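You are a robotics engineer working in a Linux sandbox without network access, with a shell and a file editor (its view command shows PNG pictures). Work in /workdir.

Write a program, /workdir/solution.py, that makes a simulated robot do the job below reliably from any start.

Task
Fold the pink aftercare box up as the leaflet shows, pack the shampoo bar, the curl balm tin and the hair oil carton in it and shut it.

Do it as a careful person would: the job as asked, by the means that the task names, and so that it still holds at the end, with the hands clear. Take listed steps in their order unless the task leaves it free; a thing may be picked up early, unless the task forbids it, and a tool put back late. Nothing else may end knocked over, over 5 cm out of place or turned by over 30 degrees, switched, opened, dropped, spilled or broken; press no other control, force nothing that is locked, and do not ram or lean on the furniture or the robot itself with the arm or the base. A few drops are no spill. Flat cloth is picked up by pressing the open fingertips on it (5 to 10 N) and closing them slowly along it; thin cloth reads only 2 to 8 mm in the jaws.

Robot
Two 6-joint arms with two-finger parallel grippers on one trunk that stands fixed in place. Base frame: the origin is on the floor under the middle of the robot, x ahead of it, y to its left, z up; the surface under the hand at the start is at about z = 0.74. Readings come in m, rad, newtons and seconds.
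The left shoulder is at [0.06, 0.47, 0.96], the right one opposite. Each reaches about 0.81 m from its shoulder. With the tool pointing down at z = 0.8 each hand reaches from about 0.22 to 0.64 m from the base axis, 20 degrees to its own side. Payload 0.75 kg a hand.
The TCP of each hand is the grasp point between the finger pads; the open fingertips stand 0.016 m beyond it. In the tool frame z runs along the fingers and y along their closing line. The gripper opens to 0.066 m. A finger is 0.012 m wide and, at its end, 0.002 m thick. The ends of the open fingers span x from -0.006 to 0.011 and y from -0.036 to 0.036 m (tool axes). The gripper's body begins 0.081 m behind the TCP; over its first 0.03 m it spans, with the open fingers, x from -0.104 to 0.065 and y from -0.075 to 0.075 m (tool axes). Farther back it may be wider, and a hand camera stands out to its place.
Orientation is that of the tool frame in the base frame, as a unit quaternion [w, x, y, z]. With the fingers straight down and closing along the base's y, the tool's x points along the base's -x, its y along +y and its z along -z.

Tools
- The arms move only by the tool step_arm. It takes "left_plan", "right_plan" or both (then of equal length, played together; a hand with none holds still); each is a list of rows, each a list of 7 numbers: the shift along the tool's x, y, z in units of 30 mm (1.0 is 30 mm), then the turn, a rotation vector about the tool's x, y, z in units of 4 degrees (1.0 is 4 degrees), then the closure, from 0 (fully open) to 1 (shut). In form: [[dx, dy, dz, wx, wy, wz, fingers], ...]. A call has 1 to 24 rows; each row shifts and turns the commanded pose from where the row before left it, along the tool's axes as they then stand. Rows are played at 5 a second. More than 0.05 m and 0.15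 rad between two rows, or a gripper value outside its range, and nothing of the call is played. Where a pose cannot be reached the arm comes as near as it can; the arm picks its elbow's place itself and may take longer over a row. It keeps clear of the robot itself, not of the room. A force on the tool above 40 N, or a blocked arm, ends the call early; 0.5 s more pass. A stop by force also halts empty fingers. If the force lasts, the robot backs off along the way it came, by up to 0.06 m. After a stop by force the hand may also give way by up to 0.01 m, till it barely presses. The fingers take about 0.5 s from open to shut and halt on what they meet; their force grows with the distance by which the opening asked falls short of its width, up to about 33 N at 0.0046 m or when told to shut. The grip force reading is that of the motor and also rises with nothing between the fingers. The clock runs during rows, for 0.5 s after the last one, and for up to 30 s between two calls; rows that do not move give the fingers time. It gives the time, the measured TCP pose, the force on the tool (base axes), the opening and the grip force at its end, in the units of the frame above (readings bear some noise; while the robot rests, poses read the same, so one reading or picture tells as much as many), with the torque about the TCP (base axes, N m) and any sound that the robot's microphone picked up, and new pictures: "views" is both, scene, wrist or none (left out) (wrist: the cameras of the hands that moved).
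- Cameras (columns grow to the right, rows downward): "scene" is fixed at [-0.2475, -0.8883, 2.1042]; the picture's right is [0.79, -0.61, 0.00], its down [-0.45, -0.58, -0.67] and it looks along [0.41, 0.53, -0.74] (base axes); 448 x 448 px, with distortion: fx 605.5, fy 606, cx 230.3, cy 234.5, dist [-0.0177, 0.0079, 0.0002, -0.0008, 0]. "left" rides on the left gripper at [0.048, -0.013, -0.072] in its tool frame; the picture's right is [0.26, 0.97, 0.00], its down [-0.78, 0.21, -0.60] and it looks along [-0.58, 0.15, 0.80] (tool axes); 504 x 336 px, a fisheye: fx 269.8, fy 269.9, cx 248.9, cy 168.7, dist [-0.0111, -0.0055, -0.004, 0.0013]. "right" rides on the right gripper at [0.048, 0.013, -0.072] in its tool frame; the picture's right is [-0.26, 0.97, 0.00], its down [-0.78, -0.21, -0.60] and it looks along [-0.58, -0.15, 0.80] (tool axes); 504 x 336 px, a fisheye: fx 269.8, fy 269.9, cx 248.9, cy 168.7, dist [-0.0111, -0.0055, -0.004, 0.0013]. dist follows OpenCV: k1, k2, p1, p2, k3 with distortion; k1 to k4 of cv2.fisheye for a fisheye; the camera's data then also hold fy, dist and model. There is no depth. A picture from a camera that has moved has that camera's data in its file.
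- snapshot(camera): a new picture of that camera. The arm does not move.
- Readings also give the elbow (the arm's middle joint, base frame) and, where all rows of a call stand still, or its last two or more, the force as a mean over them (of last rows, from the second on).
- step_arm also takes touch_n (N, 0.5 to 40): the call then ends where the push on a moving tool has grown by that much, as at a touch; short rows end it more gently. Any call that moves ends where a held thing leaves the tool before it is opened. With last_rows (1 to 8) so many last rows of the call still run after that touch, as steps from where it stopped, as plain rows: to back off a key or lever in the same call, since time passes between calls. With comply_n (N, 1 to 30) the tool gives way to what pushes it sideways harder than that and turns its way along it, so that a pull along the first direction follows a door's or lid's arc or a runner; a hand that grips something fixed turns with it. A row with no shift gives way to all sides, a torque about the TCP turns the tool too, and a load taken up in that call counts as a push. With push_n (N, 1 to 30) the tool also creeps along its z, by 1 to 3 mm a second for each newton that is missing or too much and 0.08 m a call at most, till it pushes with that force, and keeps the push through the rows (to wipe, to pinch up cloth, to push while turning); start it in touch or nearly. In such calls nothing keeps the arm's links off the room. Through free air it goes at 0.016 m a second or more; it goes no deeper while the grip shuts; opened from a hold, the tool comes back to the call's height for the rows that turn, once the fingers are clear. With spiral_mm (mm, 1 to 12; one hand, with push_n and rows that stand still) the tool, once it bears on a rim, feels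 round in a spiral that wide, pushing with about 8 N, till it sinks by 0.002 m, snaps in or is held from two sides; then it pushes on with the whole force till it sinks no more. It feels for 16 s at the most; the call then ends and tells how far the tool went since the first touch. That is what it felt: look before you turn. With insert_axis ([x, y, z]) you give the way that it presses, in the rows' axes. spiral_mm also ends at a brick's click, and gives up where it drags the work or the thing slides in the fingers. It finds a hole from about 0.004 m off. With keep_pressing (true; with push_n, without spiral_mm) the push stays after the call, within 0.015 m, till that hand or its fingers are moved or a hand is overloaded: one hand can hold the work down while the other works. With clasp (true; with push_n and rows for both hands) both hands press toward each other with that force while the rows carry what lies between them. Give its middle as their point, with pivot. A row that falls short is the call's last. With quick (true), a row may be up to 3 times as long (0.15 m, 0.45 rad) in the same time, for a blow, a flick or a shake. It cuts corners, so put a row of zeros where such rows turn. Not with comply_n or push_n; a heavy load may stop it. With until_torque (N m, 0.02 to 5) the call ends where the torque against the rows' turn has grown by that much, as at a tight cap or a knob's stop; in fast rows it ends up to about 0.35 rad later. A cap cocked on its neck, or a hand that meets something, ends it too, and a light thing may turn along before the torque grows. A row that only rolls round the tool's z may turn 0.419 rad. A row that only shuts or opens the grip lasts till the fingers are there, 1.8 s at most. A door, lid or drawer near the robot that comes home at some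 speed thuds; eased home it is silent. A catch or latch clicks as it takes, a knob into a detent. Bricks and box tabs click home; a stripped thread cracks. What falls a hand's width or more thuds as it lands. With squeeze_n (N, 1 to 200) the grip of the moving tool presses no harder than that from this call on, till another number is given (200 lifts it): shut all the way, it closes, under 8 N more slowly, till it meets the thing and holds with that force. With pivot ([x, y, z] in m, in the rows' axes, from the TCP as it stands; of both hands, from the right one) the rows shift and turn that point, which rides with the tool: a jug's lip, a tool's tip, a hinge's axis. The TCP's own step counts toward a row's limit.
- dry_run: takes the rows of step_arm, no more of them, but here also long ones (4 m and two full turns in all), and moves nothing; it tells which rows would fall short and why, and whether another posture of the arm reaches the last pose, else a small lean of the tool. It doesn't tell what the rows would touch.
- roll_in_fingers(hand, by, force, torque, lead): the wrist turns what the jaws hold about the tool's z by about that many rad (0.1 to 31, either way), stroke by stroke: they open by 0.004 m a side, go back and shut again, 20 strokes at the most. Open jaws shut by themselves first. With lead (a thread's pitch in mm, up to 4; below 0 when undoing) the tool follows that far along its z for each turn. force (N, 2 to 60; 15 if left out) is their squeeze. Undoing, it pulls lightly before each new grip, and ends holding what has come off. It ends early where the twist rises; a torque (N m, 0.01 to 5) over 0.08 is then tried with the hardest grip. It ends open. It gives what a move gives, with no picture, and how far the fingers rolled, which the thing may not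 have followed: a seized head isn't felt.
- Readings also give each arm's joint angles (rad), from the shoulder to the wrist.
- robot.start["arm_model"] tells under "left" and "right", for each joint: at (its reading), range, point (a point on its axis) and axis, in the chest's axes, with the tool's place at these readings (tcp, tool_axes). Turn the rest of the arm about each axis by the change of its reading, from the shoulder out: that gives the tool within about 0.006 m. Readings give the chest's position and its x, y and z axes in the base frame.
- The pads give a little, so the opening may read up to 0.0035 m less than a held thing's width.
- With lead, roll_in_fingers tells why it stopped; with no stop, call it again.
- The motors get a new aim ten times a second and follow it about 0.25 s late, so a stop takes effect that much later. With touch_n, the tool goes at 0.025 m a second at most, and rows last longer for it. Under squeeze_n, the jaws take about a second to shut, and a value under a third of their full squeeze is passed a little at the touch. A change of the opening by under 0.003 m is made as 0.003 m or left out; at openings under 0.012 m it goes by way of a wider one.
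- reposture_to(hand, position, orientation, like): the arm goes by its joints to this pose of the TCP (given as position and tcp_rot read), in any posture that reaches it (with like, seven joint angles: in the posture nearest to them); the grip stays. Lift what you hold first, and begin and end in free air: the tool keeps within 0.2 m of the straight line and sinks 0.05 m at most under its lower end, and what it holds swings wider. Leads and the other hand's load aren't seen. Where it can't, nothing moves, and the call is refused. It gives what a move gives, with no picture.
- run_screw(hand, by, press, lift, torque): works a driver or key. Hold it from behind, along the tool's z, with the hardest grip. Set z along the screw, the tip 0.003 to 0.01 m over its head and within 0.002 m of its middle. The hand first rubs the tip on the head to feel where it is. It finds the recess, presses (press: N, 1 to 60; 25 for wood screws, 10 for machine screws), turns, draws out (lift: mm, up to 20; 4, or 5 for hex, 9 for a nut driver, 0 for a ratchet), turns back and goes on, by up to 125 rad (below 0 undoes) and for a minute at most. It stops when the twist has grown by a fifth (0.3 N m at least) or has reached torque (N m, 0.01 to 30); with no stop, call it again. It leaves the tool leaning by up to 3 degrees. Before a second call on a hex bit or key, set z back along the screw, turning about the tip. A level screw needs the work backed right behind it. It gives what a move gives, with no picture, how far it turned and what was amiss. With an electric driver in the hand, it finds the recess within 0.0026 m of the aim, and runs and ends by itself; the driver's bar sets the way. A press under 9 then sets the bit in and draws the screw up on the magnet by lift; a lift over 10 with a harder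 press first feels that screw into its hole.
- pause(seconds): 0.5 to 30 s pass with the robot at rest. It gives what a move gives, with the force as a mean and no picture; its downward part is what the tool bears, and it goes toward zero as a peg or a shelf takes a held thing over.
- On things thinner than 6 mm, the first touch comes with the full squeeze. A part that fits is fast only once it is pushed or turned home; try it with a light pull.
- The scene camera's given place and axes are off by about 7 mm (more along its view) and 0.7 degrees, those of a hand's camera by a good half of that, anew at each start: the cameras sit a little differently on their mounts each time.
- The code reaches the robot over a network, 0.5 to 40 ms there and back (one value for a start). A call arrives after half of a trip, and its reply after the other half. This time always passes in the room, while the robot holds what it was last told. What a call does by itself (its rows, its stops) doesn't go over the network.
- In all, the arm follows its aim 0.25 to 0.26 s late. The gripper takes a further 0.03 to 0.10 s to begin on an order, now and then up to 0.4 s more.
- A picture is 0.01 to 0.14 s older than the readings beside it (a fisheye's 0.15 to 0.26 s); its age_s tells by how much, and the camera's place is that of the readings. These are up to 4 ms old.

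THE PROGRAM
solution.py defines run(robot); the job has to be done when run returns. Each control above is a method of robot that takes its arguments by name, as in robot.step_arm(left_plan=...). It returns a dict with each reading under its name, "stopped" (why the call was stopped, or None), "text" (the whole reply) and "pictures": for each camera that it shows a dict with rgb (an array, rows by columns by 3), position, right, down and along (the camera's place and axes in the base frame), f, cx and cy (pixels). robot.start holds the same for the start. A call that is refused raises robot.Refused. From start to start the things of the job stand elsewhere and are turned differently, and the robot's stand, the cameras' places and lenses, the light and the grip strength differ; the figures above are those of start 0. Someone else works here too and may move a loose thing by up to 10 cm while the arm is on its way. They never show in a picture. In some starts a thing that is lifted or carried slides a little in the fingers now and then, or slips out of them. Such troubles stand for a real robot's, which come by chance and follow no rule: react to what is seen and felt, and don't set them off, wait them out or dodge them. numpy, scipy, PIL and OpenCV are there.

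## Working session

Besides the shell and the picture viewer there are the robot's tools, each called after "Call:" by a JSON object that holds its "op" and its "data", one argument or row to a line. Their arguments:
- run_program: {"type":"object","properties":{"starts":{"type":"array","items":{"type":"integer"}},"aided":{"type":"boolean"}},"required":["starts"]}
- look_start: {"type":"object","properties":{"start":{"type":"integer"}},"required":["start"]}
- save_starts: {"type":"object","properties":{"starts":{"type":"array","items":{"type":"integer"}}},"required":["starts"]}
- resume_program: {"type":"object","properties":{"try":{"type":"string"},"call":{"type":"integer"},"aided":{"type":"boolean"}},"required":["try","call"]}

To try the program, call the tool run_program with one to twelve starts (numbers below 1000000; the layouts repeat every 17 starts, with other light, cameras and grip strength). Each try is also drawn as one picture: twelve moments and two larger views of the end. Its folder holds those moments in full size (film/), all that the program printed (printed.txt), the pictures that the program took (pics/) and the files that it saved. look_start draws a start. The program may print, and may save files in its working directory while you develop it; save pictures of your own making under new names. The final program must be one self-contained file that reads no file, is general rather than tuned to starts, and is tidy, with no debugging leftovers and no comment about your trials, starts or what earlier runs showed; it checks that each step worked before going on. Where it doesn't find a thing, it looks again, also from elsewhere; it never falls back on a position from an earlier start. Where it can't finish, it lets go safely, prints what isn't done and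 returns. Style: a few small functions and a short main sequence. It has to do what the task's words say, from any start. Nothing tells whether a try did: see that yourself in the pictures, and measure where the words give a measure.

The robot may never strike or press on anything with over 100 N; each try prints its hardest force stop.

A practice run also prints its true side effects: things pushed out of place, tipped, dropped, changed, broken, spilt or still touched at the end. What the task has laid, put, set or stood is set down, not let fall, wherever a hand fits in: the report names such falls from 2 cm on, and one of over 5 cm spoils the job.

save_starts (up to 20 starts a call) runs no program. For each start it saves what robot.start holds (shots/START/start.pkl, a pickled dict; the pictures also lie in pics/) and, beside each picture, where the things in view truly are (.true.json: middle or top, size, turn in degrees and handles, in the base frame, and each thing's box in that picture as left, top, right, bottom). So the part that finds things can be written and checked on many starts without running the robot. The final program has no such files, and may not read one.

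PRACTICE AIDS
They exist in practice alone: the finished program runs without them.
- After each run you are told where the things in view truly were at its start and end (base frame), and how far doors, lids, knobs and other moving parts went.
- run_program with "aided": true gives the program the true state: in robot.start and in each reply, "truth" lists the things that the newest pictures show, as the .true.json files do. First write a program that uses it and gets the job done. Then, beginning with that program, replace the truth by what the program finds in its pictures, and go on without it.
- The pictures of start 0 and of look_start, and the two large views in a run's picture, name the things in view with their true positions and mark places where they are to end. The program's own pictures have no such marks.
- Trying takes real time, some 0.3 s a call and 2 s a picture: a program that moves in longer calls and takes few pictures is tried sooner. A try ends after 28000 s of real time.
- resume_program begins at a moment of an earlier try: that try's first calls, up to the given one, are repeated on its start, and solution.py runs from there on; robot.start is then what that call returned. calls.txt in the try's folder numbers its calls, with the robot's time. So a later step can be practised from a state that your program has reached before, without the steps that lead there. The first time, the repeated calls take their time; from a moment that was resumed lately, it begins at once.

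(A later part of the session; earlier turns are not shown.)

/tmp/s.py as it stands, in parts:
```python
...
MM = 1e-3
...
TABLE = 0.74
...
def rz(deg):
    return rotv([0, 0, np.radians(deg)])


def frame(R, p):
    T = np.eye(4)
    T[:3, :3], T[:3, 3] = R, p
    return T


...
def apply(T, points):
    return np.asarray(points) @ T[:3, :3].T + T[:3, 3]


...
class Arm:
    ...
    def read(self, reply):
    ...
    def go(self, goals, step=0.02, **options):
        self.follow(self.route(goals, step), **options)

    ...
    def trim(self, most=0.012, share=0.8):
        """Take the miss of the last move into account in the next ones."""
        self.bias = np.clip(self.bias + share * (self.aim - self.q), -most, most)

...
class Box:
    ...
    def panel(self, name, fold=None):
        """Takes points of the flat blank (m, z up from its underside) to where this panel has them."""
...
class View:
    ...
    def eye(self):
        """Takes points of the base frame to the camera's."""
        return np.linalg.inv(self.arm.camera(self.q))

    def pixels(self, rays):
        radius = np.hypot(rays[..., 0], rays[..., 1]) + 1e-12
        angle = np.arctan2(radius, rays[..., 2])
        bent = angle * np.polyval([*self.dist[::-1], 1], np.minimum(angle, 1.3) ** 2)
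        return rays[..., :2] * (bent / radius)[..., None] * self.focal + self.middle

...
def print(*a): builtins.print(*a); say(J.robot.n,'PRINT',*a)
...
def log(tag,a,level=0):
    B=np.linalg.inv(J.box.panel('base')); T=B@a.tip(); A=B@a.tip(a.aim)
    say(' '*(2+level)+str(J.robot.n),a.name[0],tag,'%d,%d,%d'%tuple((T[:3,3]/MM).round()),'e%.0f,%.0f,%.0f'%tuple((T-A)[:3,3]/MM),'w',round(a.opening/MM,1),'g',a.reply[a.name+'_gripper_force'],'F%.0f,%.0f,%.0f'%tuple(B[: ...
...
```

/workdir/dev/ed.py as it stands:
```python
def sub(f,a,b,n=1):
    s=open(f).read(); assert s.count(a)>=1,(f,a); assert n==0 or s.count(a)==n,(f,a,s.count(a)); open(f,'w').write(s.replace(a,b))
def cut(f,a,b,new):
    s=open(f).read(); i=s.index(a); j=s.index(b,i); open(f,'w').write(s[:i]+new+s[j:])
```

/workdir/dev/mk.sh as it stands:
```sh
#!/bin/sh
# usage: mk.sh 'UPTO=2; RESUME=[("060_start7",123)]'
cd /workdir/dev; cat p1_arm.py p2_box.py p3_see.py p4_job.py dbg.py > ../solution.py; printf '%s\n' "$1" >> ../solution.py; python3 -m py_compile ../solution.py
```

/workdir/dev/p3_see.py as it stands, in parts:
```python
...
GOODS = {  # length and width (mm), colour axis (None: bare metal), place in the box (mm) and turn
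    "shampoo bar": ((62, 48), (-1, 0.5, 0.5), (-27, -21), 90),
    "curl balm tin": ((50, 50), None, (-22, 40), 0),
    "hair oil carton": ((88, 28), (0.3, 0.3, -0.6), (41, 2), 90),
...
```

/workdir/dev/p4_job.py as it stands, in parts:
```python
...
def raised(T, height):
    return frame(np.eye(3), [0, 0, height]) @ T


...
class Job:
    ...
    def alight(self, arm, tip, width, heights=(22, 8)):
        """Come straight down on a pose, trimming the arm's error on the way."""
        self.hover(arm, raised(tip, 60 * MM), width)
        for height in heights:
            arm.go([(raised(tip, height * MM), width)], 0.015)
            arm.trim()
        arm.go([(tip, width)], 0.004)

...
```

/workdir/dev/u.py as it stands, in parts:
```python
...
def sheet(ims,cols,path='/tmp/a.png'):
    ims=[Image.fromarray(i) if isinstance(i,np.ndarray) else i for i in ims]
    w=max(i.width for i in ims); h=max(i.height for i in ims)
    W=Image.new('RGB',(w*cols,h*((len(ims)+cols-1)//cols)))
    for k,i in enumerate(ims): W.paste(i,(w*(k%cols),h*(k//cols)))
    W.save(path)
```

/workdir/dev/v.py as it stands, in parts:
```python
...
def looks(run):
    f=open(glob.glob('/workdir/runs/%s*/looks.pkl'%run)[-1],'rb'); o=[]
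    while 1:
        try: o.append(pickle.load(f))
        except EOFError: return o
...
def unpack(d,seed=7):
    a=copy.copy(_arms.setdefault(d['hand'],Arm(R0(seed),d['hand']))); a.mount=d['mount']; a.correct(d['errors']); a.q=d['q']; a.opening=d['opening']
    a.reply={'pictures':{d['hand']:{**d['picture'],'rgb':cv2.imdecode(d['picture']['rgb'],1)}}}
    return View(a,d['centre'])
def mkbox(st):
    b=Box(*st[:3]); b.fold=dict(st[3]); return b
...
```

Call:
{"op": "resume_program", "data": {
  "try": "073_start27",
  "call": 519,
  "aided": true
}}

```text
start 27: the program ran to its end; ended at 1327 s after 262 calls; force stops 0; side effects: none; picture: runs/074_start27/film.png
truly, at the start (base frame, m): pink aftercare box middle [0.441, 0.227, 0.741], turned -9.0 degrees; shampoo bar middle [0.443, -0.057, 0.754], turned 108.0 degrees; pink aftercare box inside top [0.441, 0.229, 0.743], turned -9.0 degrees; curl balm tin middle [0.367, -0.076, 0.754], turned 96.0 degrees; hair oil carton middle [0.296, -0.093, 0.754], turned 101.0 degrees; goods tray middle [0.37, -0.075, 0.745], turned 104.0 degrees; pink aftercare box left front ear middle [0.32, 0.143, 0.741], turned to -0.0 degrees (shut 90.0, open 0.0); pink aftercare box left side middle [0.336, 0.244, 0.741], turned to -0.0 degrees (shut 90.0, open 0.0); pink aftercare box wall top middle [0.421, 0.1, 0.741], turned to -0.0 degrees (shut 90.0, open 0.0); pink aftercare box inner wall middle [0.416, 0.073, 0.741], turned to 0.0 degrees (shut 90.0, open 0.0); pink aftercare box front wall middle [0.425, 0.127, 0.741], turned to -0.0 degrees (shut 90.0, open 0.0); pink aftercare box left back ear middle [0.352, 0.344, 0.741], turned to 0.0 degrees (shut 90.0, open 0.0); pink aftercare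 box right front ear middle [0.529, 0.11, 0.741], turned to -0.0 degrees (shut 90.0, open 0.0); pink aftercare box back wall middle [0.457, 0.328, 0.741], turned to -0.0 degrees (shut 90.0, open 0.0); pink aftercare box right side middle [0.546, 0.211, 0.741], turned to -0.0 degrees (shut 90.0, open 0.0)
truly, at the end (base frame, m): pink aftercare box middle [0.38, 0.106, 0.741], turned -1.0 degrees; pink aftercare box inside top [0.38, 0.108, 0.743], turned -1.0 degrees; pink aftercare box back wall middle [0.381, 0.184, 0.766], turned to 87.6 degrees (shut 90.0, open 0.0); pink aftercare box lid middle [0.38, 0.113, 0.787], turned to 95.0 degrees (shut 90.0, open 0.0); pink aftercare box left lid wing middle [0.304, 0.112, 0.768], turned to 90.8 degrees (shut 90.0, open 0.0); pink aftercare box left side middle [0.299, 0.107, 0.766], turned to 89.7 degrees (shut 90.0, open 0.0); pink aftercare box right side middle [0.462, 0.105, 0.766], turned to 89.7 degrees (shut 90.0, open 0.0); goods tray middle [0.37, -0.075, 0.745], turned 104.0 degrees; pink aftercare box wall top middle [0.379, 0.033, 0.791], turned to 79.9 degrees (shut 90.0, open 0.0); pink aftercare box inner wall middle [0.379, 0.037, 0.768], turned to 99.2 degrees (shut 90.0, open 0.0); pink aftercare box front wall middle [0.379, 0.03, 0.766], turned to 89.5 degrees (shut 90.0, open 0.0); box leaflet middle [0.751, 0.221, 0.873], turned -85.0 degrees
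truly, parts that move: pink aftercare box left front ear turns from 90 (shut) to 0 (open) degrees: -0 at the start, -0 to 108 on the way, 89.6 at the end; pink aftercare box left side turns from 90 (shut) to 0 (open) degrees: -0 at the start, -0 to 90.4 on the way, 89.7 at the end; pink aftercare box wall top turns from 90 (shut) to 0 (open) degrees: -0 at the start, -0 to 97.9 on the way, 79.9 at the end; pink aftercare box inner wall turns from 90 (shut) to 0 (open) degrees: 0 at the start, 0 to 110.4 on the way, 99.2 at the end; pink aftercare box front wall turns from 90 (shut) to 0 (open) degrees: -0 at the start, -0 to 91.3 on the way, 89.5 at the end; pink aftercare box left back ear turns from 90 (shut) to 0 (open) degrees: 0 at the start, 0 to 163.1 on the way, 89.9 at the end; pink aftercare box right front ear turns from 90 (shut) to 0 (open) degrees: -0 at the start, -0 to 99.2 on the way, 89.6 at the end; pink aftercare box back wall turns from 90 (shut) to 0 (open) degrees: -0 at the start, -1.3 to 90.5 on the way, 87.6 at the end
```

```bash
cd /workdir && cut -c1-150 runs/074_start27/log.txt | sed 's/stopped in.*left the tool.*/left/' | grep -v 'curl \|glance\|jaws\|ring' | sed 's/ ([0-9]* [0-9]* [0-9]* y.*t[0-9]*)//'
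```

```text
519 STAGE fold_lid t0 real 124
  524 r holds 38,-72,53 e-2,1,-1 w 0.0 g 25.4 F-1,-0,10 rsi:89 lsi:89 rfe:90 rbe:90 lfe:90 lbe:76 fw:90 wt:80 iw:99
  529 l pinched -39,84,36 e-1,0,-2 w 2.0 g 17.4 F0,0,3
  531 l turned -69,31,36 e5,3,-1 w 2.6 g 16.8 F7,-5,-3 lbe:163
537 LOOK t900 q0.95 (372 102 -1) err -1 -1 0.3 lbe:96 peak 12
  549 r holds -32,-75,21 e-2,-2,-2 w 8.4 g 20.3 F-3,-6,5 lbe:95
  555 l under 0,266,31 e-0,0,-1 w 65.5 g 0.1 F4,1,-4
  558 l raised -2,11,230 e-2,1,-1 w 65.5 g 0.4 F-5,4,-0 li:12 lf:2
564 LOOK t946 q0.93 (372 99 -1) err -1 1 0.2 bw:34[-1] li:0 rlw:0 llw:0 lf:0 peak 11
  569 l pinched 109,207,88 e-1,-1,-3 w 2.0 g 20.2 F0,1,1 li:-0
  571 l turned 49,202,101 e1,3,-2 w 2.9 g 22.5 F2,-1,0 li:-4 rlw:146 lf:-15
577 LOOK t980 q0.69 (371 99 -0) err -1 -1 0.4 bw:34 li:0 rlw:78 lf:0[-3] peak 9
  582 l pinched -110,209,88 e0,1,-3 w 2.0 g 20.2 F1,-1,1 li:-0 lf:-3
  584 l turned -51,202,101 e-3,3,-3 w 2.3 g 20.9 F-6,2,2 li:-2 llw:147 lf:-16
590 LOOK t1011 q0.79 (372 100 -1) err -1 1 0.2 wt:78[80] bw:33 li:0[-4] llw:80 lf:0[-4] peak 8
  595 l pinched -2,252,115 e-2,-1,-1 w 2.0 g 20.1 F1,1,1 rlw:79 llw:79 lf:0
  597 l turned -1,255,15 e-1,-0,1 w 2.0 g 20.6 F-4,4,2 li:-0 lf:135
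604 LOOK t1040 q0.75 (372 99 -1) err -1 1 -0.1 wt:78[80] bw:0[3] li:0 lf:73 peak 8
  620 l flat 43,207,9 e3,0,1 w 14.5 g 0.0 F6,-1,17 rlw:161
  624 l off 65,207,61 e-1,0,-3 w 65.3 g 0.2 F-0,-0,-4 rlw:94
629 LOOK t1077 q0.82 (371 100 -0) err -1 1 -0.3 wt:77[80] iw:97[100] bw:0 li:0 rlw:95 peak 23
  644 l flat -49,208,9 e-9,1,2 w 15.1 g 0.1 F-10,2,17
  648 l off -67,208,62 e-1,1,-2 w 65.3 g 0.2 F0,0,-3 llw:91
653 LOOK t1112 q0.84 (374 98 -2) err -1 1 0.3 wt:77[80] iw:97[100] bw:0 li:0 llw:92 peak 28
  659 l under 2,226,31 e2,1,-1 w 65.3 g 0.1 F5,1,-2
  662 l raised -1,21,192 e-1,1,1 w 65.5 g 0.4 F-4,4,1 li:14
669 LOOK t1140 q0.76 (374 97 -1) err -1 0 0.5 wt:77[80] iw:97[100] bw:34[2] li:0 peak 12
678 LOOK t1158 q0.94 (374 97 -1) err -1 0 0.5 fw:99[90] wt:56[80] peak 13
678 STAGE pack t1158 real 529
680 GOOD shampoo bar box frame 63 -156 108 true 63 -157 z13 109 tilt 0
682 GOOD shampoo bar box frame 60 -161 108 true 63 -157 z13 109 tilt 0
   684 r down 18 61,-161,32 e0,1,1 w 66.1 g 0.1 F2,1,1 li:0
   685 r down 5 61,-163,19 e-0,-1,1 w 66.1 g 0.0 F0,0,2
   686 r down 0 59,-164,11 e-2,-3,-2 w 66.1 g 0.1 F-3,-2,1
  687 r gripped 60,-164,10 e-1,-2,-3 w 47.6 g 8.3 F-2,-3,3
   690 r down 55 -29,-20,67 e-2,1,0 w 47.6 g 8.6 F1,1,0 bw:35
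   691 r down 40 -27,-21,50 e-0,-0,-2 w 47.6 g 8.0 F-1,-2,2
   692 r down 24 -27,-20,37 e-0,1,1 w 47.6 g 8.4 F-1,1,1
   693 r down 12 -27,-21,24 e0,-0,0 w 47.6 g 8.8 F2,2,2
  694 r put -25,-23,10 e2,-2,-2 w 47.6 g 8.0 F0,1,2
699 GOOD shampoo bar box frame -21 -13 89 true -23 -18 z12 90 tilt 0
   706 r down 18 -15,-177,32 e0,1,1 w 65.5 g 0.1 F-2,-3,3
   707 r down 5 -15,-177,18 e-0,0,-0 w 65.5 g 0.1 F-2,-2,2
   708 r down 0 -15,-177,13 e1,0,0 w 65.5 g 0.1 F-2,-3,3
  709 r gripped -15,-177,12 e1,1,-1 w 48.7 g 6.9 F-2,-1,2
   712 r down 55 -23,41,68 e-1,1,1 w 48.7 g 6.8 F-2,-3,1
   713 r down 40 -23,41,52 e-1,1,0 w 48.7 g 7.1 F0,1,1
   714 r down 24 -23,39,33 e-1,-1,-3 w 48.7 g 6.9 F-3,-6,1
   715 r down 12 -20,43,27 e2,3,3 w 48.7 g 7.1 F-5,-6,2
  716 r put -20,41,11 e2,1,-1 w 48.7 g 6.9 F-0,-1,2
724 GOOD hair oil carton box frame -89 -198 119 true -79 -195 z13 102 tilt 0
726 GOOD hair oil carton box frame -80 -193 101 true -79 -195 z13 102 tilt 0
   728 r down 18 -83,-195,29 e-3,-2,-2 w 51.9 g 0.1 F-3,-2,3
   729 r down 5 -78,-192,20 e2,1,2 w 51.9 g 0.1 F-2,-2,2
   730 r down 0 -79,-192,15 e2,1,2 w 51.9 g 0.0 F-2,-2,3
  731 r gripped -78,-192,14 e3,1,1 w 27.3 g 6.8 F-1,-2,2
   734 r down 55 40,4,69 e-1,2,2 w 27.3 g 6.6 F-2,-2,1
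   735 r down 40 37,3,47 e-4,1,-5 w 27.3 g 7.1 F-5,-6,2
   736 r down 24 42,3,39 e1,1,3 w 27.3 g 7.0 F-1,-1,2
   737 r down 12 43,4,29 e2,2,5 w 27.3 g 7.5 F-0,0,1
  738 r put 40,0,12 e-1,-2,-0 w 27.3 g 7.2 F-2,-3,4
743 GOOD hair oil carton box frame 42 0 87 true 39 -3 z12 89 tilt 0
750 LOOK t1277 q0.95 (373 95 -1) err -1 0 -0.3 fw:99[90] wt:56[80] iw:97[99] peak 15
750 STAGE shut t1277 real 622
  756 r holds -18,-74,53 e-2,-1,-1 w 0.0 g 26.2 F-3,-5,9
  759 l over -10,-18,126 e2,-2,2 w 39.4 g 0.1 F0,0,3 li:53
  762 r pushed -14,-50,111 e2,1,1 w 0.0 g 25.6 F-3,-7,0 bw:90 lf:107
  763 l both -9,-24,109 e3,-1,3 w 33.3 g 0.0 F-2,2,3 li:67
  763 r both -16,-56,88 e0,2,1 w 0.0 g 25.7 F-0,-1,3
  764 l both -10,-26,93 e2,0,2 w 27.3 g 0.0 F-2,3,3 li:77 lf:102
  764 r both -18,-59,69 e-2,2,1 w 0.0 g 25.2 F1,0,2
  765 l both -9,-28,85 e3,-1,4 w 24.1 g 0.0 F-0,2,4 li:81 lf:100
  765 r both -18,-59,55 e-2,2,1 w 0.0 g 25.2 F0,-1,2
  769 l pressed -12,-29,57 e-0,1,-3 w 23.5 g 0.1 F3,-3,6 li:95 lf:85
777 LOOK t1319 q0.80 (372 101 -2) err -0 -0 0.2 lbe:95[90] fw:99[90] wt:0[80] bw:86 li:97 rlw:90[94] llw:94[91] lf:90[85] peak 10
```

```bash
cd /workdir/dev && python3 - <<'E'
from ed import *
f='p4_job.py'
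sub(f,'''    for height in heights:
        arm.trim()
        arm.go([(raised(pose, height * MM), width)], 0.008)''','''    for height in heights:
        arm.trim(share=0.5)
        arm.go([(raised(pose, height * MM), width)], 0.008)''')
sub('p3_see.py','(-27, -21), 90)','(-27, -23), 90)')
sub('p3_see.py','(-22, 40), 0)','(-20, 41), 0)')
E
./mk.sh ''; for f in p1_arm p2_box p3_see p4_job; do cp $f.py bak/${f}_075.py; done; FAST=1 python3 fake.py 2 | tail -2
```

```text
ok 621 calls 1083 s
```

Call:
{"op": "run_program", "data": {
  "starts": [34,36,37,38,42],
  "aided": true
}}

```text
start 34: the program ran to its end; ended at 1257 s after 734 calls; force stops 0; side effects: none; picture: runs/075_start34/film.png
truly, at the start (base frame, m): pink aftercare box middle [0.457, 0.053, 0.741], turned 24.0 degrees; shampoo bar middle [0.395, -0.259, 0.754], turned -103.0 degrees; pink aftercare box inside top [0.456, 0.055, 0.743], turned 24.0 degrees; curl balm tin middle [0.469, -0.282, 0.754], turned -115.0 degrees; hair oil carton middle [0.539, -0.304, 0.754], turned -110.0 degrees; pink aftercare box left back ear middle [0.319, 0.102, 0.741], turned to 0.0 degrees (shut 90.0, open 0.0); pink aftercare box left side middle [0.36, 0.01, 0.741], turned to -0.0 degrees (shut 90.0, open 0.0); pink aftercare box back wall middle [0.415, 0.146, 0.741], turned to -0.0 degrees (shut 90.0, open 0.0); pink aftercare box left lid wing middle [0.288, 0.197, 0.741], turned to 0.0 degrees (shut 90.0, open 0.0); pink aftercare box left front ear middle [0.401, -0.084, 0.741], turned to -0.0 degrees (shut 90.0, open 0.0); goods tray middle [0.467, -0.281, 0.745], turned -107.0 degrees; pink aftercare box lid middle [0.376, 0.233, 0.741], turned to 0.0 degrees (shut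 90.0, open 0.0); pink aftercare box front wall middle [0.498, -0.039, 0.741], turned to -0.0 degrees (shut 90.0, open 0.0); pink aftercare box wall top middle [0.509, -0.065, 0.741], turned to -0.0 degrees (shut 90.0, open 0.0); pink aftercare box right back ear middle [0.513, 0.188, 0.741], turned to 0.0 degrees (shut 90.0, open 0.0); pink aftercare box right side middle [0.554, 0.096, 0.741], turned to -0.0 degrees (shut 90.0, open 0.0)
truly, at the end (base frame, m): pink aftercare box middle [0.377, 0.079, 0.741], turned 1.0 degrees; pink aftercare box inside top [0.377, 0.081, 0.743], turned 1.0 degrees; goods tray middle [0.467, -0.281, 0.745], turned -107.0 degrees; pink aftercare box back wall middle [0.375, 0.157, 0.766], turned to 87.6 degrees (shut 90.0, open 0.0); pink aftercare box lid middle [0.377, 0.086, 0.787], turned to 95.0 degrees (shut 90.0, open 0.0); pink aftercare box left lid wing middle [0.3, 0.083, 0.768], turned to 90.5 degrees (shut 90.0, open 0.0); pink aftercare box left side middle [0.295, 0.078, 0.766], turned to 89.7 degrees (shut 90.0, open 0.0); pink aftercare box right side middle [0.458, 0.081, 0.766], turned to 89.7 degrees (shut 90.0, open 0.0); pink aftercare box wall top middle [0.378, 0.006, 0.791], turned to 83.9 degrees (shut 90.0, open 0.0); pink aftercare box inner wall middle [0.378, 0.009, 0.767], turned to 95.2 degrees (shut 90.0, open 0.0); pink aftercare box front wall middle [0.378, 0.002, 0.766], turned to 89.4 degrees (shut 90.0, open 0.0)
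truly, parts that move: pink aftercare box left back ear turns from 90 (shut) to 0 (open) degrees: 0 at the start, -40.4 to 165 on the way, 89.4 at the end; pink aftercare box left side turns from 90 (shut) to 0 (open) degrees: -0 at the start, -0 to 151.4 on the way, 89.7 at the end; pink aftercare box back wall turns from 90 (shut) to 0 (open) degrees: -0 at the start, -1.3 to 90.5 on the way, 87.6 at the end; pink aftercare box left lid wing turns from 90 (shut) to 0 (open) degrees: 0 at the start, 0 to 156.4 on the way, 90.5 at the end; pink aftercare box left front ear turns from 90 (shut) to 0 (open) degrees: -0 at the start, -40 to 161.1 on the way, 89.6 at the end; pink aftercare box lid turns from 90 (shut) to 0 (open) degrees: 0 at the start, -4.4 to 95 on the way, 95 at the end; pink aftercare box front wall turns from 90 (shut) to 0 (open) degrees: -0 at the start, -4 to 90.6 on the way, 89.4 at the end; pink aftercare box wall top turns from 90 (shut) to 0 (open) degrees: -0 at the start, -0.2 to 97.7 on the way, 83.9 at the end
packing the curl balm tin - it is no longer where it was

start 36: the program ran to its end; ended at 1308 s after 757 calls; force stops 0; side effects: none; picture: runs/075_start36/film.png
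truly, at the start (base frame, m): pink aftercare box middle [0.447, 0.147, 0.741], turned -11.0 degrees; shampoo bar middle [0.525, -0.175, 0.754], turned 98.0 degrees; pink aftercare box inside top [0.448, 0.149, 0.743], turned -11.0 degrees; curl balm tin middle [0.447, -0.181, 0.754], turned 86.0 degrees; hair oil carton middle [0.374, -0.186, 0.754], turned 91.0 degrees; pink aftercare box left front ear middle [0.324, 0.066, 0.741], turned to -0.0 degrees (shut 90.0, open 0.0); pink aftercare box left side middle [0.343, 0.167, 0.741], turned to -0.0 degrees (shut 90.0, open 0.0); goods tray middle [0.45, -0.181, 0.745], turned 94.0 degrees; pink aftercare box front wall middle [0.428, 0.047, 0.741], turned to -0.0 degrees (shut 90.0, open 0.0); pink aftercare box wall top middle [0.423, 0.02, 0.741], turned to -0.0 degrees (shut 90.0, open 0.0); pink aftercare box inner wall middle [0.418, -0.007, 0.741], turned to 0.0 degrees (shut 90.0, open 0.0); pink aftercare box left back ear middle [0.363, 0.266, 0.741], turned to 0.0 degrees (shut 90.0, open 0.0); pink aftercare box back wall middle [0.467, 0.246, 0.741], turned to -0.0 degrees (shut 90.0, open 0.0); pink aftercare box right front ear middle [0.532, 0.026, 0.741], turned to -0.0 degrees (shut 90.0, open 0.0); pink aftercare box right side middle [0.552, 0.127, 0.741], turned to -0.0 degrees (shut 90.0, open 0.0); pink aftercare box right back ear middle [0.571, 0.226, 0.741], turned to 0.0 degrees (shut 90.0, open 0.0)
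truly, at the end (base frame, m): pink aftercare box middle [0.37, 0.063, 0.741], turned 0.0 degrees; pink aftercare box back wall middle [0.37, 0.141, 0.766], turned to 87.0 degrees (shut 90.0, open 0.0); pink aftercare box lid middle [0.37, 0.071, 0.797], turned to 87.4 degrees (shut 90.0, open 0.0); goods tray middle [0.45, -0.181, 0.745], turned 94.0 degrees; pink aftercare box left lid wing middle [0.293, 0.066, 0.779], turned to 90.1 degrees (shut 90.0, open 0.0); pink aftercare box right lid wing middle [0.447, 0.066, 0.779], turned to 92.3 degrees (shut 90.0, open 0.0); pink aftercare box left side middle [0.288, 0.063, 0.766], turned to 88.8 degrees (shut 90.0, open 0.0); pink aftercare box right side middle [0.453, 0.063, 0.766], turned to 88.7 degrees (shut 90.0, open 0.0); pink aftercare box lid flap middle [0.371, -0.002, 0.784], turned to 90.7 degrees (shut 90.0, open 0.0); pink aftercare box wall top middle [0.371, -0.01, 0.791], turned to 78.8 degrees (shut 90.0, open 0.0); pink aftercare box front wall middle [0.371, -0.014, 0.766], turned to 89.5 degrees (shut 90.0, open 0.0)
truly, parts that move: pink aftercare box left front ear turns from 90 (shut) to 0 (open) degrees: -0 at the start, -27.8 to 162.4 on the way, 89.6 at the end; pink aftercare box left side turns from 90 (shut) to 0 (open) degrees: -0 at the start, -0 to 148.3 on the way, 88.8 at the end; pink aftercare box front wall turns from 90 (shut) to 0 (open) degrees: -0 at the start, -3.4 to 91.2 on the way, 89.5 at the end; pink aftercare box wall top turns from 90 (shut) to 0 (open) degrees: -0 at the start, -0.1 to 94.2 on the way, 78.8 at the end; pink aftercare box inner wall turns from 90 (shut) to 0 (open) degrees: 0 at the start, 0 to 110.6 on the way, 100.2 at the end; pink aftercare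 box left back ear turns from 90 (shut) to 0 (open) degrees: 0 at the start, -27.8 to 164.6 on the way, 89.4 at the end; pink aftercare box back wall turns from 90 (shut) to 0 (open) degrees: -0 at the start, -1.3 to 90.6 on the way, 87 at the end; pink aftercare box right front ear turns from 90 (shut) to 0 (open) degrees: -0 at the start, -10.9 to 160.8 on the way, 89.6 at the end
Not done: shutting the lid

start 37: the program ran to its end; ended at 1238 s after 732 calls; force stops 0; side effects: none; picture: runs/075_start37/film.png
truly, at the start (base frame, m): pink aftercare box middle [0.437, -0.007, 0.741], turned -6.0 degrees; shampoo bar middle [0.496, -0.286, 0.754], turned 124.0 degrees; pink aftercare box inside top [0.437, -0.006, 0.743], turned -6.0 degrees; curl balm tin middle [0.428, -0.325, 0.754], turned 112.0 degrees; hair oil carton middle [0.365, -0.361, 0.754], turned 117.0 degrees; pink aftercare box left side middle [0.331, 0.004, 0.741], turned to -0.0 degrees (shut 90.0, open 0.0); pink aftercare box left front ear middle [0.321, -0.098, 0.741], turned to -0.0 degrees (shut 90.0, open 0.0); pink aftercare box left back ear middle [0.342, 0.104, 0.741], turned to 0.0 degrees (shut 90.0, open 0.0); pink aftercare box front wall middle [0.427, -0.108, 0.741], turned to -0.0 degrees (shut 90.0, open 0.0); pink aftercare box wall top middle [0.424, -0.136, 0.741], turned to -0.0 degrees (shut 90.0, open 0.0); pink aftercare box inner wall middle [0.421, -0.163, 0.741], turned to 0.0 degrees (shut 90.0, open 0.0); pink aftercare box back wall middle [0.448, 0.093, 0.741], turned to -0.0 degrees (shut 90.0, open 0.0); pink aftercare box left lid wing middle [0.363, 0.202, 0.741], turned to 0.0 degrees (shut 90.0, open 0.0); pink aftercare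 box right side middle [0.543, -0.018, 0.741], turned to -0.0 degrees (shut 90.0, open 0.0); pink aftercare box right front ear middle [0.532, -0.12, 0.741], turned to -0.0 degrees (shut 90.0, open 0.0); goods tray middle [0.431, -0.323, 0.745], turned 120.0 degrees
truly, at the end (base frame, m): pink aftercare box middle [0.359, 0.056, 0.741], turned -1.0 degrees; goods tray middle [0.431, -0.323, 0.745], turned 120.0 degrees; pink aftercare box back wall middle [0.361, 0.134, 0.766], turned to 87.6 degrees (shut 90.0, open 0.0); pink aftercare box lid middle [0.359, 0.063, 0.787], turned to 95.0 degrees (shut 90.0, open 0.0); pink aftercare box left lid wing middle [0.283, 0.063, 0.768], turned to 92.5 degrees (shut 90.0, open 0.0); pink aftercare box left side middle [0.278, 0.058, 0.766], turned to 89.7 degrees (shut 90.0, open 0.0); pink aftercare box right side middle [0.441, 0.054, 0.766], turned to 89.7 degrees (shut 90.0, open 0.0); pink aftercare box wall top middle [0.358, -0.017, 0.791], turned to 84.5 degrees (shut 90.0, open 0.0); pink aftercare box inner wall middle [0.358, -0.014, 0.767], turned to 94.7 degrees (shut 90.0, open 0.0); pink aftercare box front wall middle [0.357, -0.021, 0.766], turned to 89.4 degrees (shut 90.0, open 0.0)
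truly, parts that move: pink aftercare box left side turns from 90 (shut) to 0 (open) degrees: -0 at the start, -0 to 146.7 on the way, 89.7 at the end; pink aftercare box left front ear turns from 90 (shut) to 0 (open) degrees: -0 at the start, -23.4 to 161 on the way, 89.6 at the end; pink aftercare box left back ear turns from 90 (shut) to 0 (open) degrees: 0 at the start, -23.8 to 165.2 on the way, 89.7 at the end; pink aftercare box front wall turns from 90 (shut) to 0 (open) degrees: -0 at the start, -4.3 to 90.6 on the way, 89.4 at the end; pink aftercare box wall top turns from 90 (shut) to 0 (open) degrees: -0 at the start, -0.1 to 97.5 on the way, 84.5 at the end; pink aftercare box inner wall turns from 90 (shut) to 0 (open) degrees: 0 at the start, 0 to 110.4 on the way, 94.7 at the end; pink aftercare box back wall turns from 90 (shut) to 0 (open) degrees: -0 at the start, -1.3 to 90.5 on the way, 87.6 at the end; pink aftercare box left lid wing turns from 90 (shut) to 0 (open) degrees: 0 at the start, 0 to 158.9 on the way, 92.5 at the end
packing the curl balm tin - it is not between the fingers

start 38: the program ran to its end; ended at 1209 s after 715 calls; force stops 0; side effects: none; picture: runs/075_start38/film.png
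truly, at the start (base frame, m): pink aftercare box middle [0.422, 0.079, 0.741], turned 31.0 degrees; shampoo bar middle [0.41, -0.229, 0.754], turned -167.0 degrees; pink aftercare box inside top [0.421, 0.081, 0.743], turned 31.0 degrees; curl balm tin middle [0.423, -0.306, 0.754], turned -179.0 degrees; hair oil carton middle [0.434, -0.378, 0.754], turned -174.0 degrees; pink aftercare box left side middle [0.33, 0.025, 0.741], turned to -0.0 degrees (shut 90.0, open 0.0); pink aftercare box left front ear middle [0.383, -0.063, 0.741], turned to -0.0 degrees (shut 90.0, open 0.0); pink aftercare box left back ear middle [0.279, 0.111, 0.741], turned to 0.0 degrees (shut 90.0, open 0.0); pink aftercare box front wall middle [0.473, -0.008, 0.741], turned to -0.0 degrees (shut 90.0, open 0.0); pink aftercare box back wall middle [0.37, 0.166, 0.741], turned to -0.0 degrees (shut 90.0, open 0.0); pink aftercare box wall top middle [0.488, -0.032, 0.741], turned to -0.0 degrees (shut 90.0, open 0.0); goods tray middle [0.422, -0.303, 0.745], turned -171.0 degrees; pink aftercare box inner wall middle [0.502, -0.055, 0.741], turned to 0.0 degrees (shut 90.0, open 0.0); pink aftercare box right side middle [0.513, 0.134, 0.741], turned to -0.0 degrees (shut 90.0, open 0.0); pink aftercare box left lid wing middle [0.237, 0.202, 0.741], turned to 0.0 degrees (shut 90.0, open 0.0); pink aftercare box right front ear middle [0.565, 0.045, 0.741], turned to -0.0 degrees (shut 90.0, open 0.0)
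truly, at the end (base frame, m): pink aftercare box middle [0.37, 0.07, 0.741], turned 0.0 degrees; pink aftercare box inside top [0.37, 0.072, 0.743], turned 0.0 degrees; goods tray middle [0.422, -0.303, 0.745], turned -171.0 degrees; pink aftercare box back wall middle [0.371, 0.148, 0.766], turned to 87.6 degrees (shut 90.0, open 0.0); pink aftercare box lid middle [0.37, 0.077, 0.787], turned to 95.0 degrees (shut 90.0, open 0.0); pink aftercare box left lid wing middle [0.293, 0.075, 0.768], turned to 89.9 degrees (shut 90.0, open 0.0); pink aftercare box left side middle [0.289, 0.071, 0.766], turned to 89.7 degrees (shut 90.0, open 0.0); pink aftercare box right side middle [0.452, 0.069, 0.766], turned to 89.7 degrees (shut 90.0, open 0.0); pink aftercare box wall top middle [0.37, -0.004, 0.791], turned to 84.1 degrees (shut 90.0, open 0.0); pink aftercare box inner wall middle [0.37, 0.0, 0.767], turned to 95.0 degrees (shut 90.0, open 0.0); pink aftercare box front wall middle [0.37, -0.007, 0.766], turned to 89.4 degrees (shut 90.0, open 0.0)
truly, parts that move: pink aftercare box left side turns from 90 (shut) to 0 (open) degrees: -0 at the start, -0 to 147 on the way, 89.7 at the end; pink aftercare box left front ear turns from 90 (shut) to 0 (open) degrees: -0 at the start, -24 to 162.2 on the way, 89.6 at the end; pink aftercare box left back ear turns from 90 (shut) to 0 (open) degrees: 0 at the start, -24.4 to 165 on the way, 89.7 at the end; pink aftercare box front wall turns from 90 (shut) to 0 (open) degrees: -0 at the start, -4.5 to 90.6 on the way, 89.4 at the end; pink aftercare box back wall turns from 90 (shut) to 0 (open) degrees: -0 at the start, -1.3 to 90.5 on the way, 87.6 at the end; pink aftercare box wall top turns from 90 (shut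) to 0 (open) degrees: -0 at the start, -0.1 to 97.4 on the way, 84.1 at the end; pink aftercare box inner wall turns from 90 (shut) to 0 (open) degrees: 0 at the start, 0 to 110.5 on the way, 95 at the end; pink aftercare box right side turns from 90 (shut) to 0 (open) degrees: -0 at the start, -0 to 146 on the way, 89.7 at the end
packing the hair oil carton - something is in the way

start 42: the program ran to its end; ended at 1264 s after 736 calls; force stops 1, the hardest at 40 N; side effects: none; picture: runs/075_start42/film.png
truly, at the start (base frame, m): pink aftercare box middle [0.477, 0.137, 0.741], turned 24.0 degrees; shampoo bar middle [0.512, -0.22, 0.754], turned 86.0 degrees; pink aftercare box inside top [0.476, 0.139, 0.743], turned 24.0 degrees; curl balm tin middle [0.435, -0.209, 0.754], turned 74.0 degrees; hair oil carton middle [0.362, -0.199, 0.754], turned 79.0 degrees; goods tray middle [0.438, -0.21, 0.745], turned 82.0 degrees; pink aftercare box left side middle [0.38, 0.093, 0.741], turned to -0.0 degrees (shut 90.0, open 0.0); pink aftercare box left back ear middle [0.339, 0.185, 0.741], turned to 0.0 degrees (shut 90.0, open 0.0); pink aftercare box left front ear middle [0.423, 0.0, 0.741], turned to -0.0 degrees (shut 90.0, open 0.0); pink aftercare box left lid wing middle [0.307, 0.28, 0.741], turned to 0.0 degrees (shut 90.0, open 0.0); pink aftercare box back wall middle [0.435, 0.229, 0.741], turned to -0.0 degrees (shut 90.0, open 0.0); pink aftercare box front wall middle [0.519, 0.045, 0.741], turned to -0.0 degrees (shut 90.0, open 0.0); pink aftercare box inner wall middle [0.542, -0.005, 0.741], turned to 0.0 degrees (shut 90.0, open 0.0); pink aftercare box wall top middle [0.53, 0.02, 0.741], turned to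 -0.0 degrees (shut 90.0, open 0.0); pink aftercare box lid middle [0.395, 0.317, 0.741], turned to 0.0 degrees (shut 90.0, open 0.0)
truly, at the end (base frame, m): pink aftercare box middle [0.381, 0.07, 0.741], turned 1.0 degrees; pink aftercare box inside top [0.381, 0.071, 0.743], turned 1.0 degrees; pink aftercare box back wall middle [0.381, 0.147, 0.766], turned to 87.6 degrees (shut 90.0, open 0.0); goods tray middle [0.438, -0.21, 0.745], turned 82.0 degrees; pink aftercare box lid middle [0.381, 0.077, 0.787], turned to 95.0 degrees (shut 90.0, open 0.0); pink aftercare box left lid wing middle [0.305, 0.074, 0.768], turned to 91.8 degrees (shut 90.0, open 0.0); pink aftercare box left side middle [0.3, 0.069, 0.766], turned to 89.7 degrees (shut 90.0, open 0.0); pink aftercare box right side middle [0.463, 0.07, 0.766], turned to 89.7 degrees (shut 90.0, open 0.0); pink aftercare box wall top middle [0.382, -0.004, 0.791], turned to 80.2 degrees (shut 90.0, open 0.0); pink aftercare box inner wall middle [0.382, 0.0, 0.767], turned to 98.8 degrees (shut 90.0, open 0.0); pink aftercare box front wall middle [0.382, -0.007, 0.766], turned to 89.5 degrees (shut 90.0, open 0.0)
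truly, parts that move: pink aftercare box left side turns from 90 (shut) to 0 (open) degrees: -0 at the start, -0 to 148.2 on the way, 89.7 at the end; pink aftercare box left back ear turns from 90 (shut) to 0 (open) degrees: 0 at the start, -27.8 to 164.9 on the way, 89.7 at the end; pink aftercare box left front ear turns from 90 (shut) to 0 (open) degrees: -0 at the start, -27.8 to 162 on the way, 89.6 at the end; pink aftercare box left lid wing turns from 90 (shut) to 0 (open) degrees: 0 at the start, 0 to 158.9 on the way, 91.8 at the end; pink aftercare box back wall turns from 90 (shut) to 0 (open) degrees: -0 at the start, -1.2 to 90.5 on the way, 87.6 at the end; pink aftercare box front wall turns from 90 (shut) to 0 (open) degrees: -0 at the start, -4.4 to 90.7 on the way, 89.5 at the end; pink aftercare box inner wall turns from 90 (shut) to 0 (open) degrees: 0 at the start, 0 to 110.2 on the way, 98.8 at the end; pink aftercare box wall top turns from 90 (shut) to 0 (open) degrees: -0 at the start, -0.1 to 97.4 on the way, 80.2 at the end
folding the right side - stopped in row 3 (left hand): the force on the tool passed its limit at 40 N (the readings are from after the stop); the commanded pose is now the measured one
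packing the hair oil carton - it is no longer where it was
```

```bash
cd /workdir; cat > dev/lg.sh <<'E'
#!/bin/sh
# lg.sh RUN FROM_STAGE TO_STAGE
sed -n "/STAGE $2/,/STAGE $3/p" /workdir/runs/$1/log.txt | cut -c1-170 | sed 's/stopped in.*left the tool.*/left/'
E
chmod +x dev/lg.sh; dev/lg.sh 075_start36 pack zzz | grep -v 'ring\|down'; grep LOOK runs/075_start36/log.txt | tail -14 | head -8 | cut -c1-150
```

```text
595 STAGE pack t1043 real 1297
597 GOOD shampoo bar box frame 161 -238 98 true 159 -241 z13 99 tilt 0
599 GOOD shampoo bar box frame 159 -231 99 true 159 -241 z13 99 tilt 0
  604 r gripped 159,-232,10 e-1,-0,-3 w 47.6 g 7.8 F-2,-0,4 (370 69 0 y-1 t0)
  611 r put -29,-25,8 e-2,-2,-4 w 47.6 g 8.5 F-3,-6,3 (370 69 0 y-1 t0)
  616 r glance 0.91 of 151 err 0 1 -0.0
616 GOOD shampoo bar box frame -26 -29 90 true -29 -33 z12 90 tilt 0
619 GOOD curl balm tin box frame 81 -247 0 true 81 -248 z13 87 tilt 0
621 GOOD curl balm tin box frame 80 -248 0 true 81 -248 z13 87 tilt 0
  626 r gripped 81,-247,13 e0,1,-0 w 49.0 g 4.7 F1,0,3 (370 69 0 y-1 t0)
  633 r put -21,41,10 e-1,-0,-2 w 49.0 g 4.5 F-4,-6,6 (370 69 0 y-1 t0)
  638 r glance 0.89 of 176 err 1 -0 0.4
638 GOOD curl balm tin box frame -22 39 0 true -20 39 z12 76 tilt 0
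641 GOOD hair oil carton box frame 7 -251 91 true 9 -254 z13 92 tilt 0
643 GOOD hair oil carton box frame 6 -253 91 true 9 -254 z13 92 tilt 0
  648 r gripped 6,-253,12 e-1,0,-1 w 27.4 g 7.6 F-1,0,2 (369 69 0 y-1 t0)
  655 r put 40,3,10 e-1,1,-2 w 27.4 g 7.4 F-4,-4,3 (369 69 0 y-1 t0)
  660 r glance 0.87 of 172 err 0 1 0.4
660 GOOD hair oil carton box frame 42 6 90 true 39 0 z12 91 tilt 0
667 LOOK t1161 q0.95 (373 67 -1) err 1 -0 0.2 wt:76[79] iw:97[100] peak 12
667 STAGE shut t1161 real 1405
  669 r glance 0.85 of 116 by 1 -1 
  672 r holds -18,-74,50 e-2,-1,-4 w 0.0 g 25.7 F-1,-0,8 (370 69 0 y-1 t0)
  675 l over -11,-16,127 e1,-0,3 w 40.0 g 0.1 F1,-0,2 (370 69 0 y-1 t0) bw:90 li:51
  678 r pushed -15,-52,110 e1,-1,0 w 0.0 g 25.4 F-4,-7,2 (370 69 0 y-1 t0) lf:98
  679 l both -11,-24,108 e1,-0,2 w 34.0 g 0.0 F-4,4,3 (370 69 0 y-1 t0) li:64 lf:104
  679 r both -17,-56,88 e-1,2,1 w 0.0 g 25.2 F1,-0,3 (370 69 0 y-1 t0)
  680 l both -11,-27,93 e1,0,2 w 27.8 g 0.0 F-3,5,3 (370 69 0 y-1 t0) bw:87 li:75
  680 r both -18,-59,69 e-2,2,1 w 0.0 g 26.1 F2,0,2 (370 69 0 y-1 t0)
  681 l both -9,-30,84 e3,-2,4 w 24.8 g 0.0 F-1,2,4 (371 70 0 y-1 t0) li:81
  681 r both -17,-60,56 e-1,2,1 w 0.0 g 25.5 F1,-0,3 (371 70 0 y-1 t0)
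  687 l pressed -9,-34,71 e3,-3,11 w 23.9 g 0.1 F-2,4,14 (371 71 0 y-1 t0) bw:91 li:84 lf:95
695 LOOK t1204 q0.87 (374 70 -1) err -0 0 -0.1 fw:89 wt:76[79] iw:80[100] bw:86 li:88 llw:94[90] peak 20
  697 r glance 0.98 of 45 by 1 1 
  702 r holds -17,-73,50 e-1,-0,-4 w 0.0 g 25.3 F0,0,7 (371 71 0 y-1 t0) lbe:89 li:87 lf:91
  705 l over -12,-14,126 e-0,1,2 w 40.0 g 0.0 F1,0,3 (371 71 0 y-1 t0) bw:87
  708 r pushed -22,-47,112 e-6,4,3 w 0.0 g 26.4 F-3,-4,2 (371 71 0 y-1 t0)
  709 l both -12,-23,107 e-0,0,1 w 34.0 g 0.1 F-3,3,2 (371 71 0 y-1 t0)
  709 r both -22,-53,90 e-6,5,3 w 0.0 g 25.6 F1,1,2 (371 71 0 y-1 t0)
  710 l both -11,-26,93 e1,0,1 w 29.9 g 0.0 F-3,2,1 (371 71 0 y-1 t0)
  710 r both -21,-56,72 e-5,5,3 w 0.0 g 25.5 F-0,0,2 (371 71 0 y-1 t0)
  711 l both -10,-29,82 e2,-1,2 w 23.7 g 0.1 F-2,2,2 (371 71 0 y-1 t0)
  711 r both -20,-54,63 e-4,7,9 w 0.0 g 26.4 F-2,-3,10 (371 71 0 y-1 t0)
  717 l pressed -10,-34,70 e2,-4,9 w 23.0 g 0.0 F-6,6,15 (370 66 0 y0 t0) bw:91 li:84 lf:95
725 LOOK t1254 q0.90 (374 65 -1) err 0 0 -0.8 wt:75[79] iw:79[100] bw:86 li:88 llw:94[90] peak 22
  727 r glance 0.95 of 48 by 0 1 
  730 r holds -17,-73,51 e-1,0,-3 w 0.0 g 25.5 F-0,-2,7 (371 66 0 y0 t0) li:87 lf:91
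  733 l over -11,-15,125 e1,0,1 w 39.8 g 0.1 F-0,-0,1 (371 66 0 y0 t0) bw:87
  736 r pushed -20,-48,111 e-4,3,1 w 0.0 g 25.7 F-4,-5,1 (371 66 0 y0 t0)
  737 l both -12,-23,108 e-0,1,1 w 33.8 g 0.1 F-3,2,2 (371 66 0 y0 t0)
  737 r both -20,-54,89 e-4,4,2 w 0.0 g 26.0 F2,0,1 (371 66 0 y0 t0)
  738 l both -13,-27,93 e-1,-0,1 w 27.8 g 0.1 F-3,3,2 (371 66 0 y0 t0)
  738 r both -20,-57,71 e-4,4,2 w 0.0 g 25.2 F1,0,2 (371 66 0 y0 t0)
  739 l both -11,-29,83 e1,-1,2 w 24.8 g 0.1 F-1,2,3 (371 67 0 y0 t0)
  739 r both -19,-56,63 e-3,6,9 w 0.0 g 25.6 F-2,-3,10 (371 67 0 y0 t0)
  745 l pressed -10,-34,70 e2,-4,10 w 23.9 g 0.1 F-5,6,14 (370 63 0 y0 t0) bw:91 li:84 lf:95
753 LOOK t1301 q0.89 (374 61 -0) err 1 -0 -0.3 wt:75[79] iw:79[100] bw:86 li:89 llw:94[90] peak 22
753 PRINT Not done: shutting the lid
419 LOOK t726 q0.96 (370 73 -1) err 0 -0 0.1 wt:13[22] iw:7[1] peak 9
455 LOOK t784 q0.94 (371 74 -0) err 1 -1 -0.5 fw:89 peak 26
480 LOOK t826 q0.94 (371 70 -0) err 0 -0 -0.5 fw:92 iw:99[101] bw:34 li:0 rlw:0 llw:0 lf:0 peak 12
493 LOOK t861 q0.67 (371 70 -1) err 0 -0 -0.6 fw:93[90] iw:98[101] bw:35 li:0[-3] rlw:77 peak 9
506 LOOK t892 q0.70 (371 71 -1) err -1 0 0.0 fw:92[90] iw:98[101] bw:35 li:0 llw:79 peak 8
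520 LOOK t922 q0.76 (372 70 -1) err 0 -0 0.1 fw:93[90] iw:98[101] bw:0[3] li:0 lf:74 peak 9
546 LOOK t961 q0.82 (371 70 -0) err 0 1 -0.5 fw:93[90] iw:98[101] bw:0 li:0 rlw:91 peak 28
570 LOOK t997 q0.83 (373 68 -2) err 0 -0 -0.6 rbe:88[90] fw:94[90] iw:97[101] bw:0 li:0 llw:90 peak 27
```

```bash
cd /workdir && cat > /tmp/g.py <<'E'
exec(open('/workdir/dev/v.py').read())
ims=[]
def boxpts(t):
    s=np.array(t['size'])/2; P=np.array([[a,b,c] for c in(1,-1) for a,b in((1,1),(1,-1),(-1,-1),(-1,1))])*s
    return P@rz(t['yaw']).T+t['centre']
for run,n in (('075_start36',599),('075_start36',616),('072_start26',662),('075_start38',None)):
    L=[l for l in looks(run) if l['kind']=='good' and (l['n']==n or n is None and 'carton' in l['name'])][0 if n else 1]
    v=unpack(L['views'][0]); im=cv2.resize(v.rgb.astype(np.uint8),None,fx=1.5,fy=1.5,interpolation=cv2.INTER_CUBIC)
    b=mkbox(L['after']); tb=L['truth']['']; G=b.panel('base')@np.linalg.inv(frame(rz(tb['yaw']),[*tb['centre'][:2],TABLE]))
    for u,w in v.pixels(apply(v.eye()@G,boxpts(L['truth'][L['name']]))): cv2.circle(im,(int((u+.5)*1.5),int((w+.5)*1.5)),2,(255,0,0),-1)
    ims.append(im[::-1,::-1].copy()); print(L['n'],L['truth'][L['name']])
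sheet(ims,2)
E
python3 /tmp/g.py
```

```text
599 {'name': 'shampoo bar', 'centre': [0.525, -0.175, 0.754], 'size': [0.062, 0.048, 0.02], 'yaw': 98.0, 'tilt': 0, 'foot_top_z': [0.744, 0.764]}
616 {'name': 'shampoo bar', 'centre': [0.34, 0.036, 0.753], 'size': [0.062, 0.048, 0.02], 'yaw': 89.0, 'tilt': 0, 'foot_top_z': [0.743, 0.763]}
662 {'name': 'shampoo bar', 'centre': [0.447, -0.106, 0.754], 'size': [0.062, 0.048, 0.02], 'yaw': -70.0, 'tilt': 0, 'foot_top_z': [0.744, 0.764]}
646 {'name': 'hair oil carton', 'centre': [0.434, -0.378, 0.754], 'size': [0.088, 0.028, 0.02], 'yaw': -174.0, 'tilt': 0, 'foot_top_z': [0.744, 0.764]}
```

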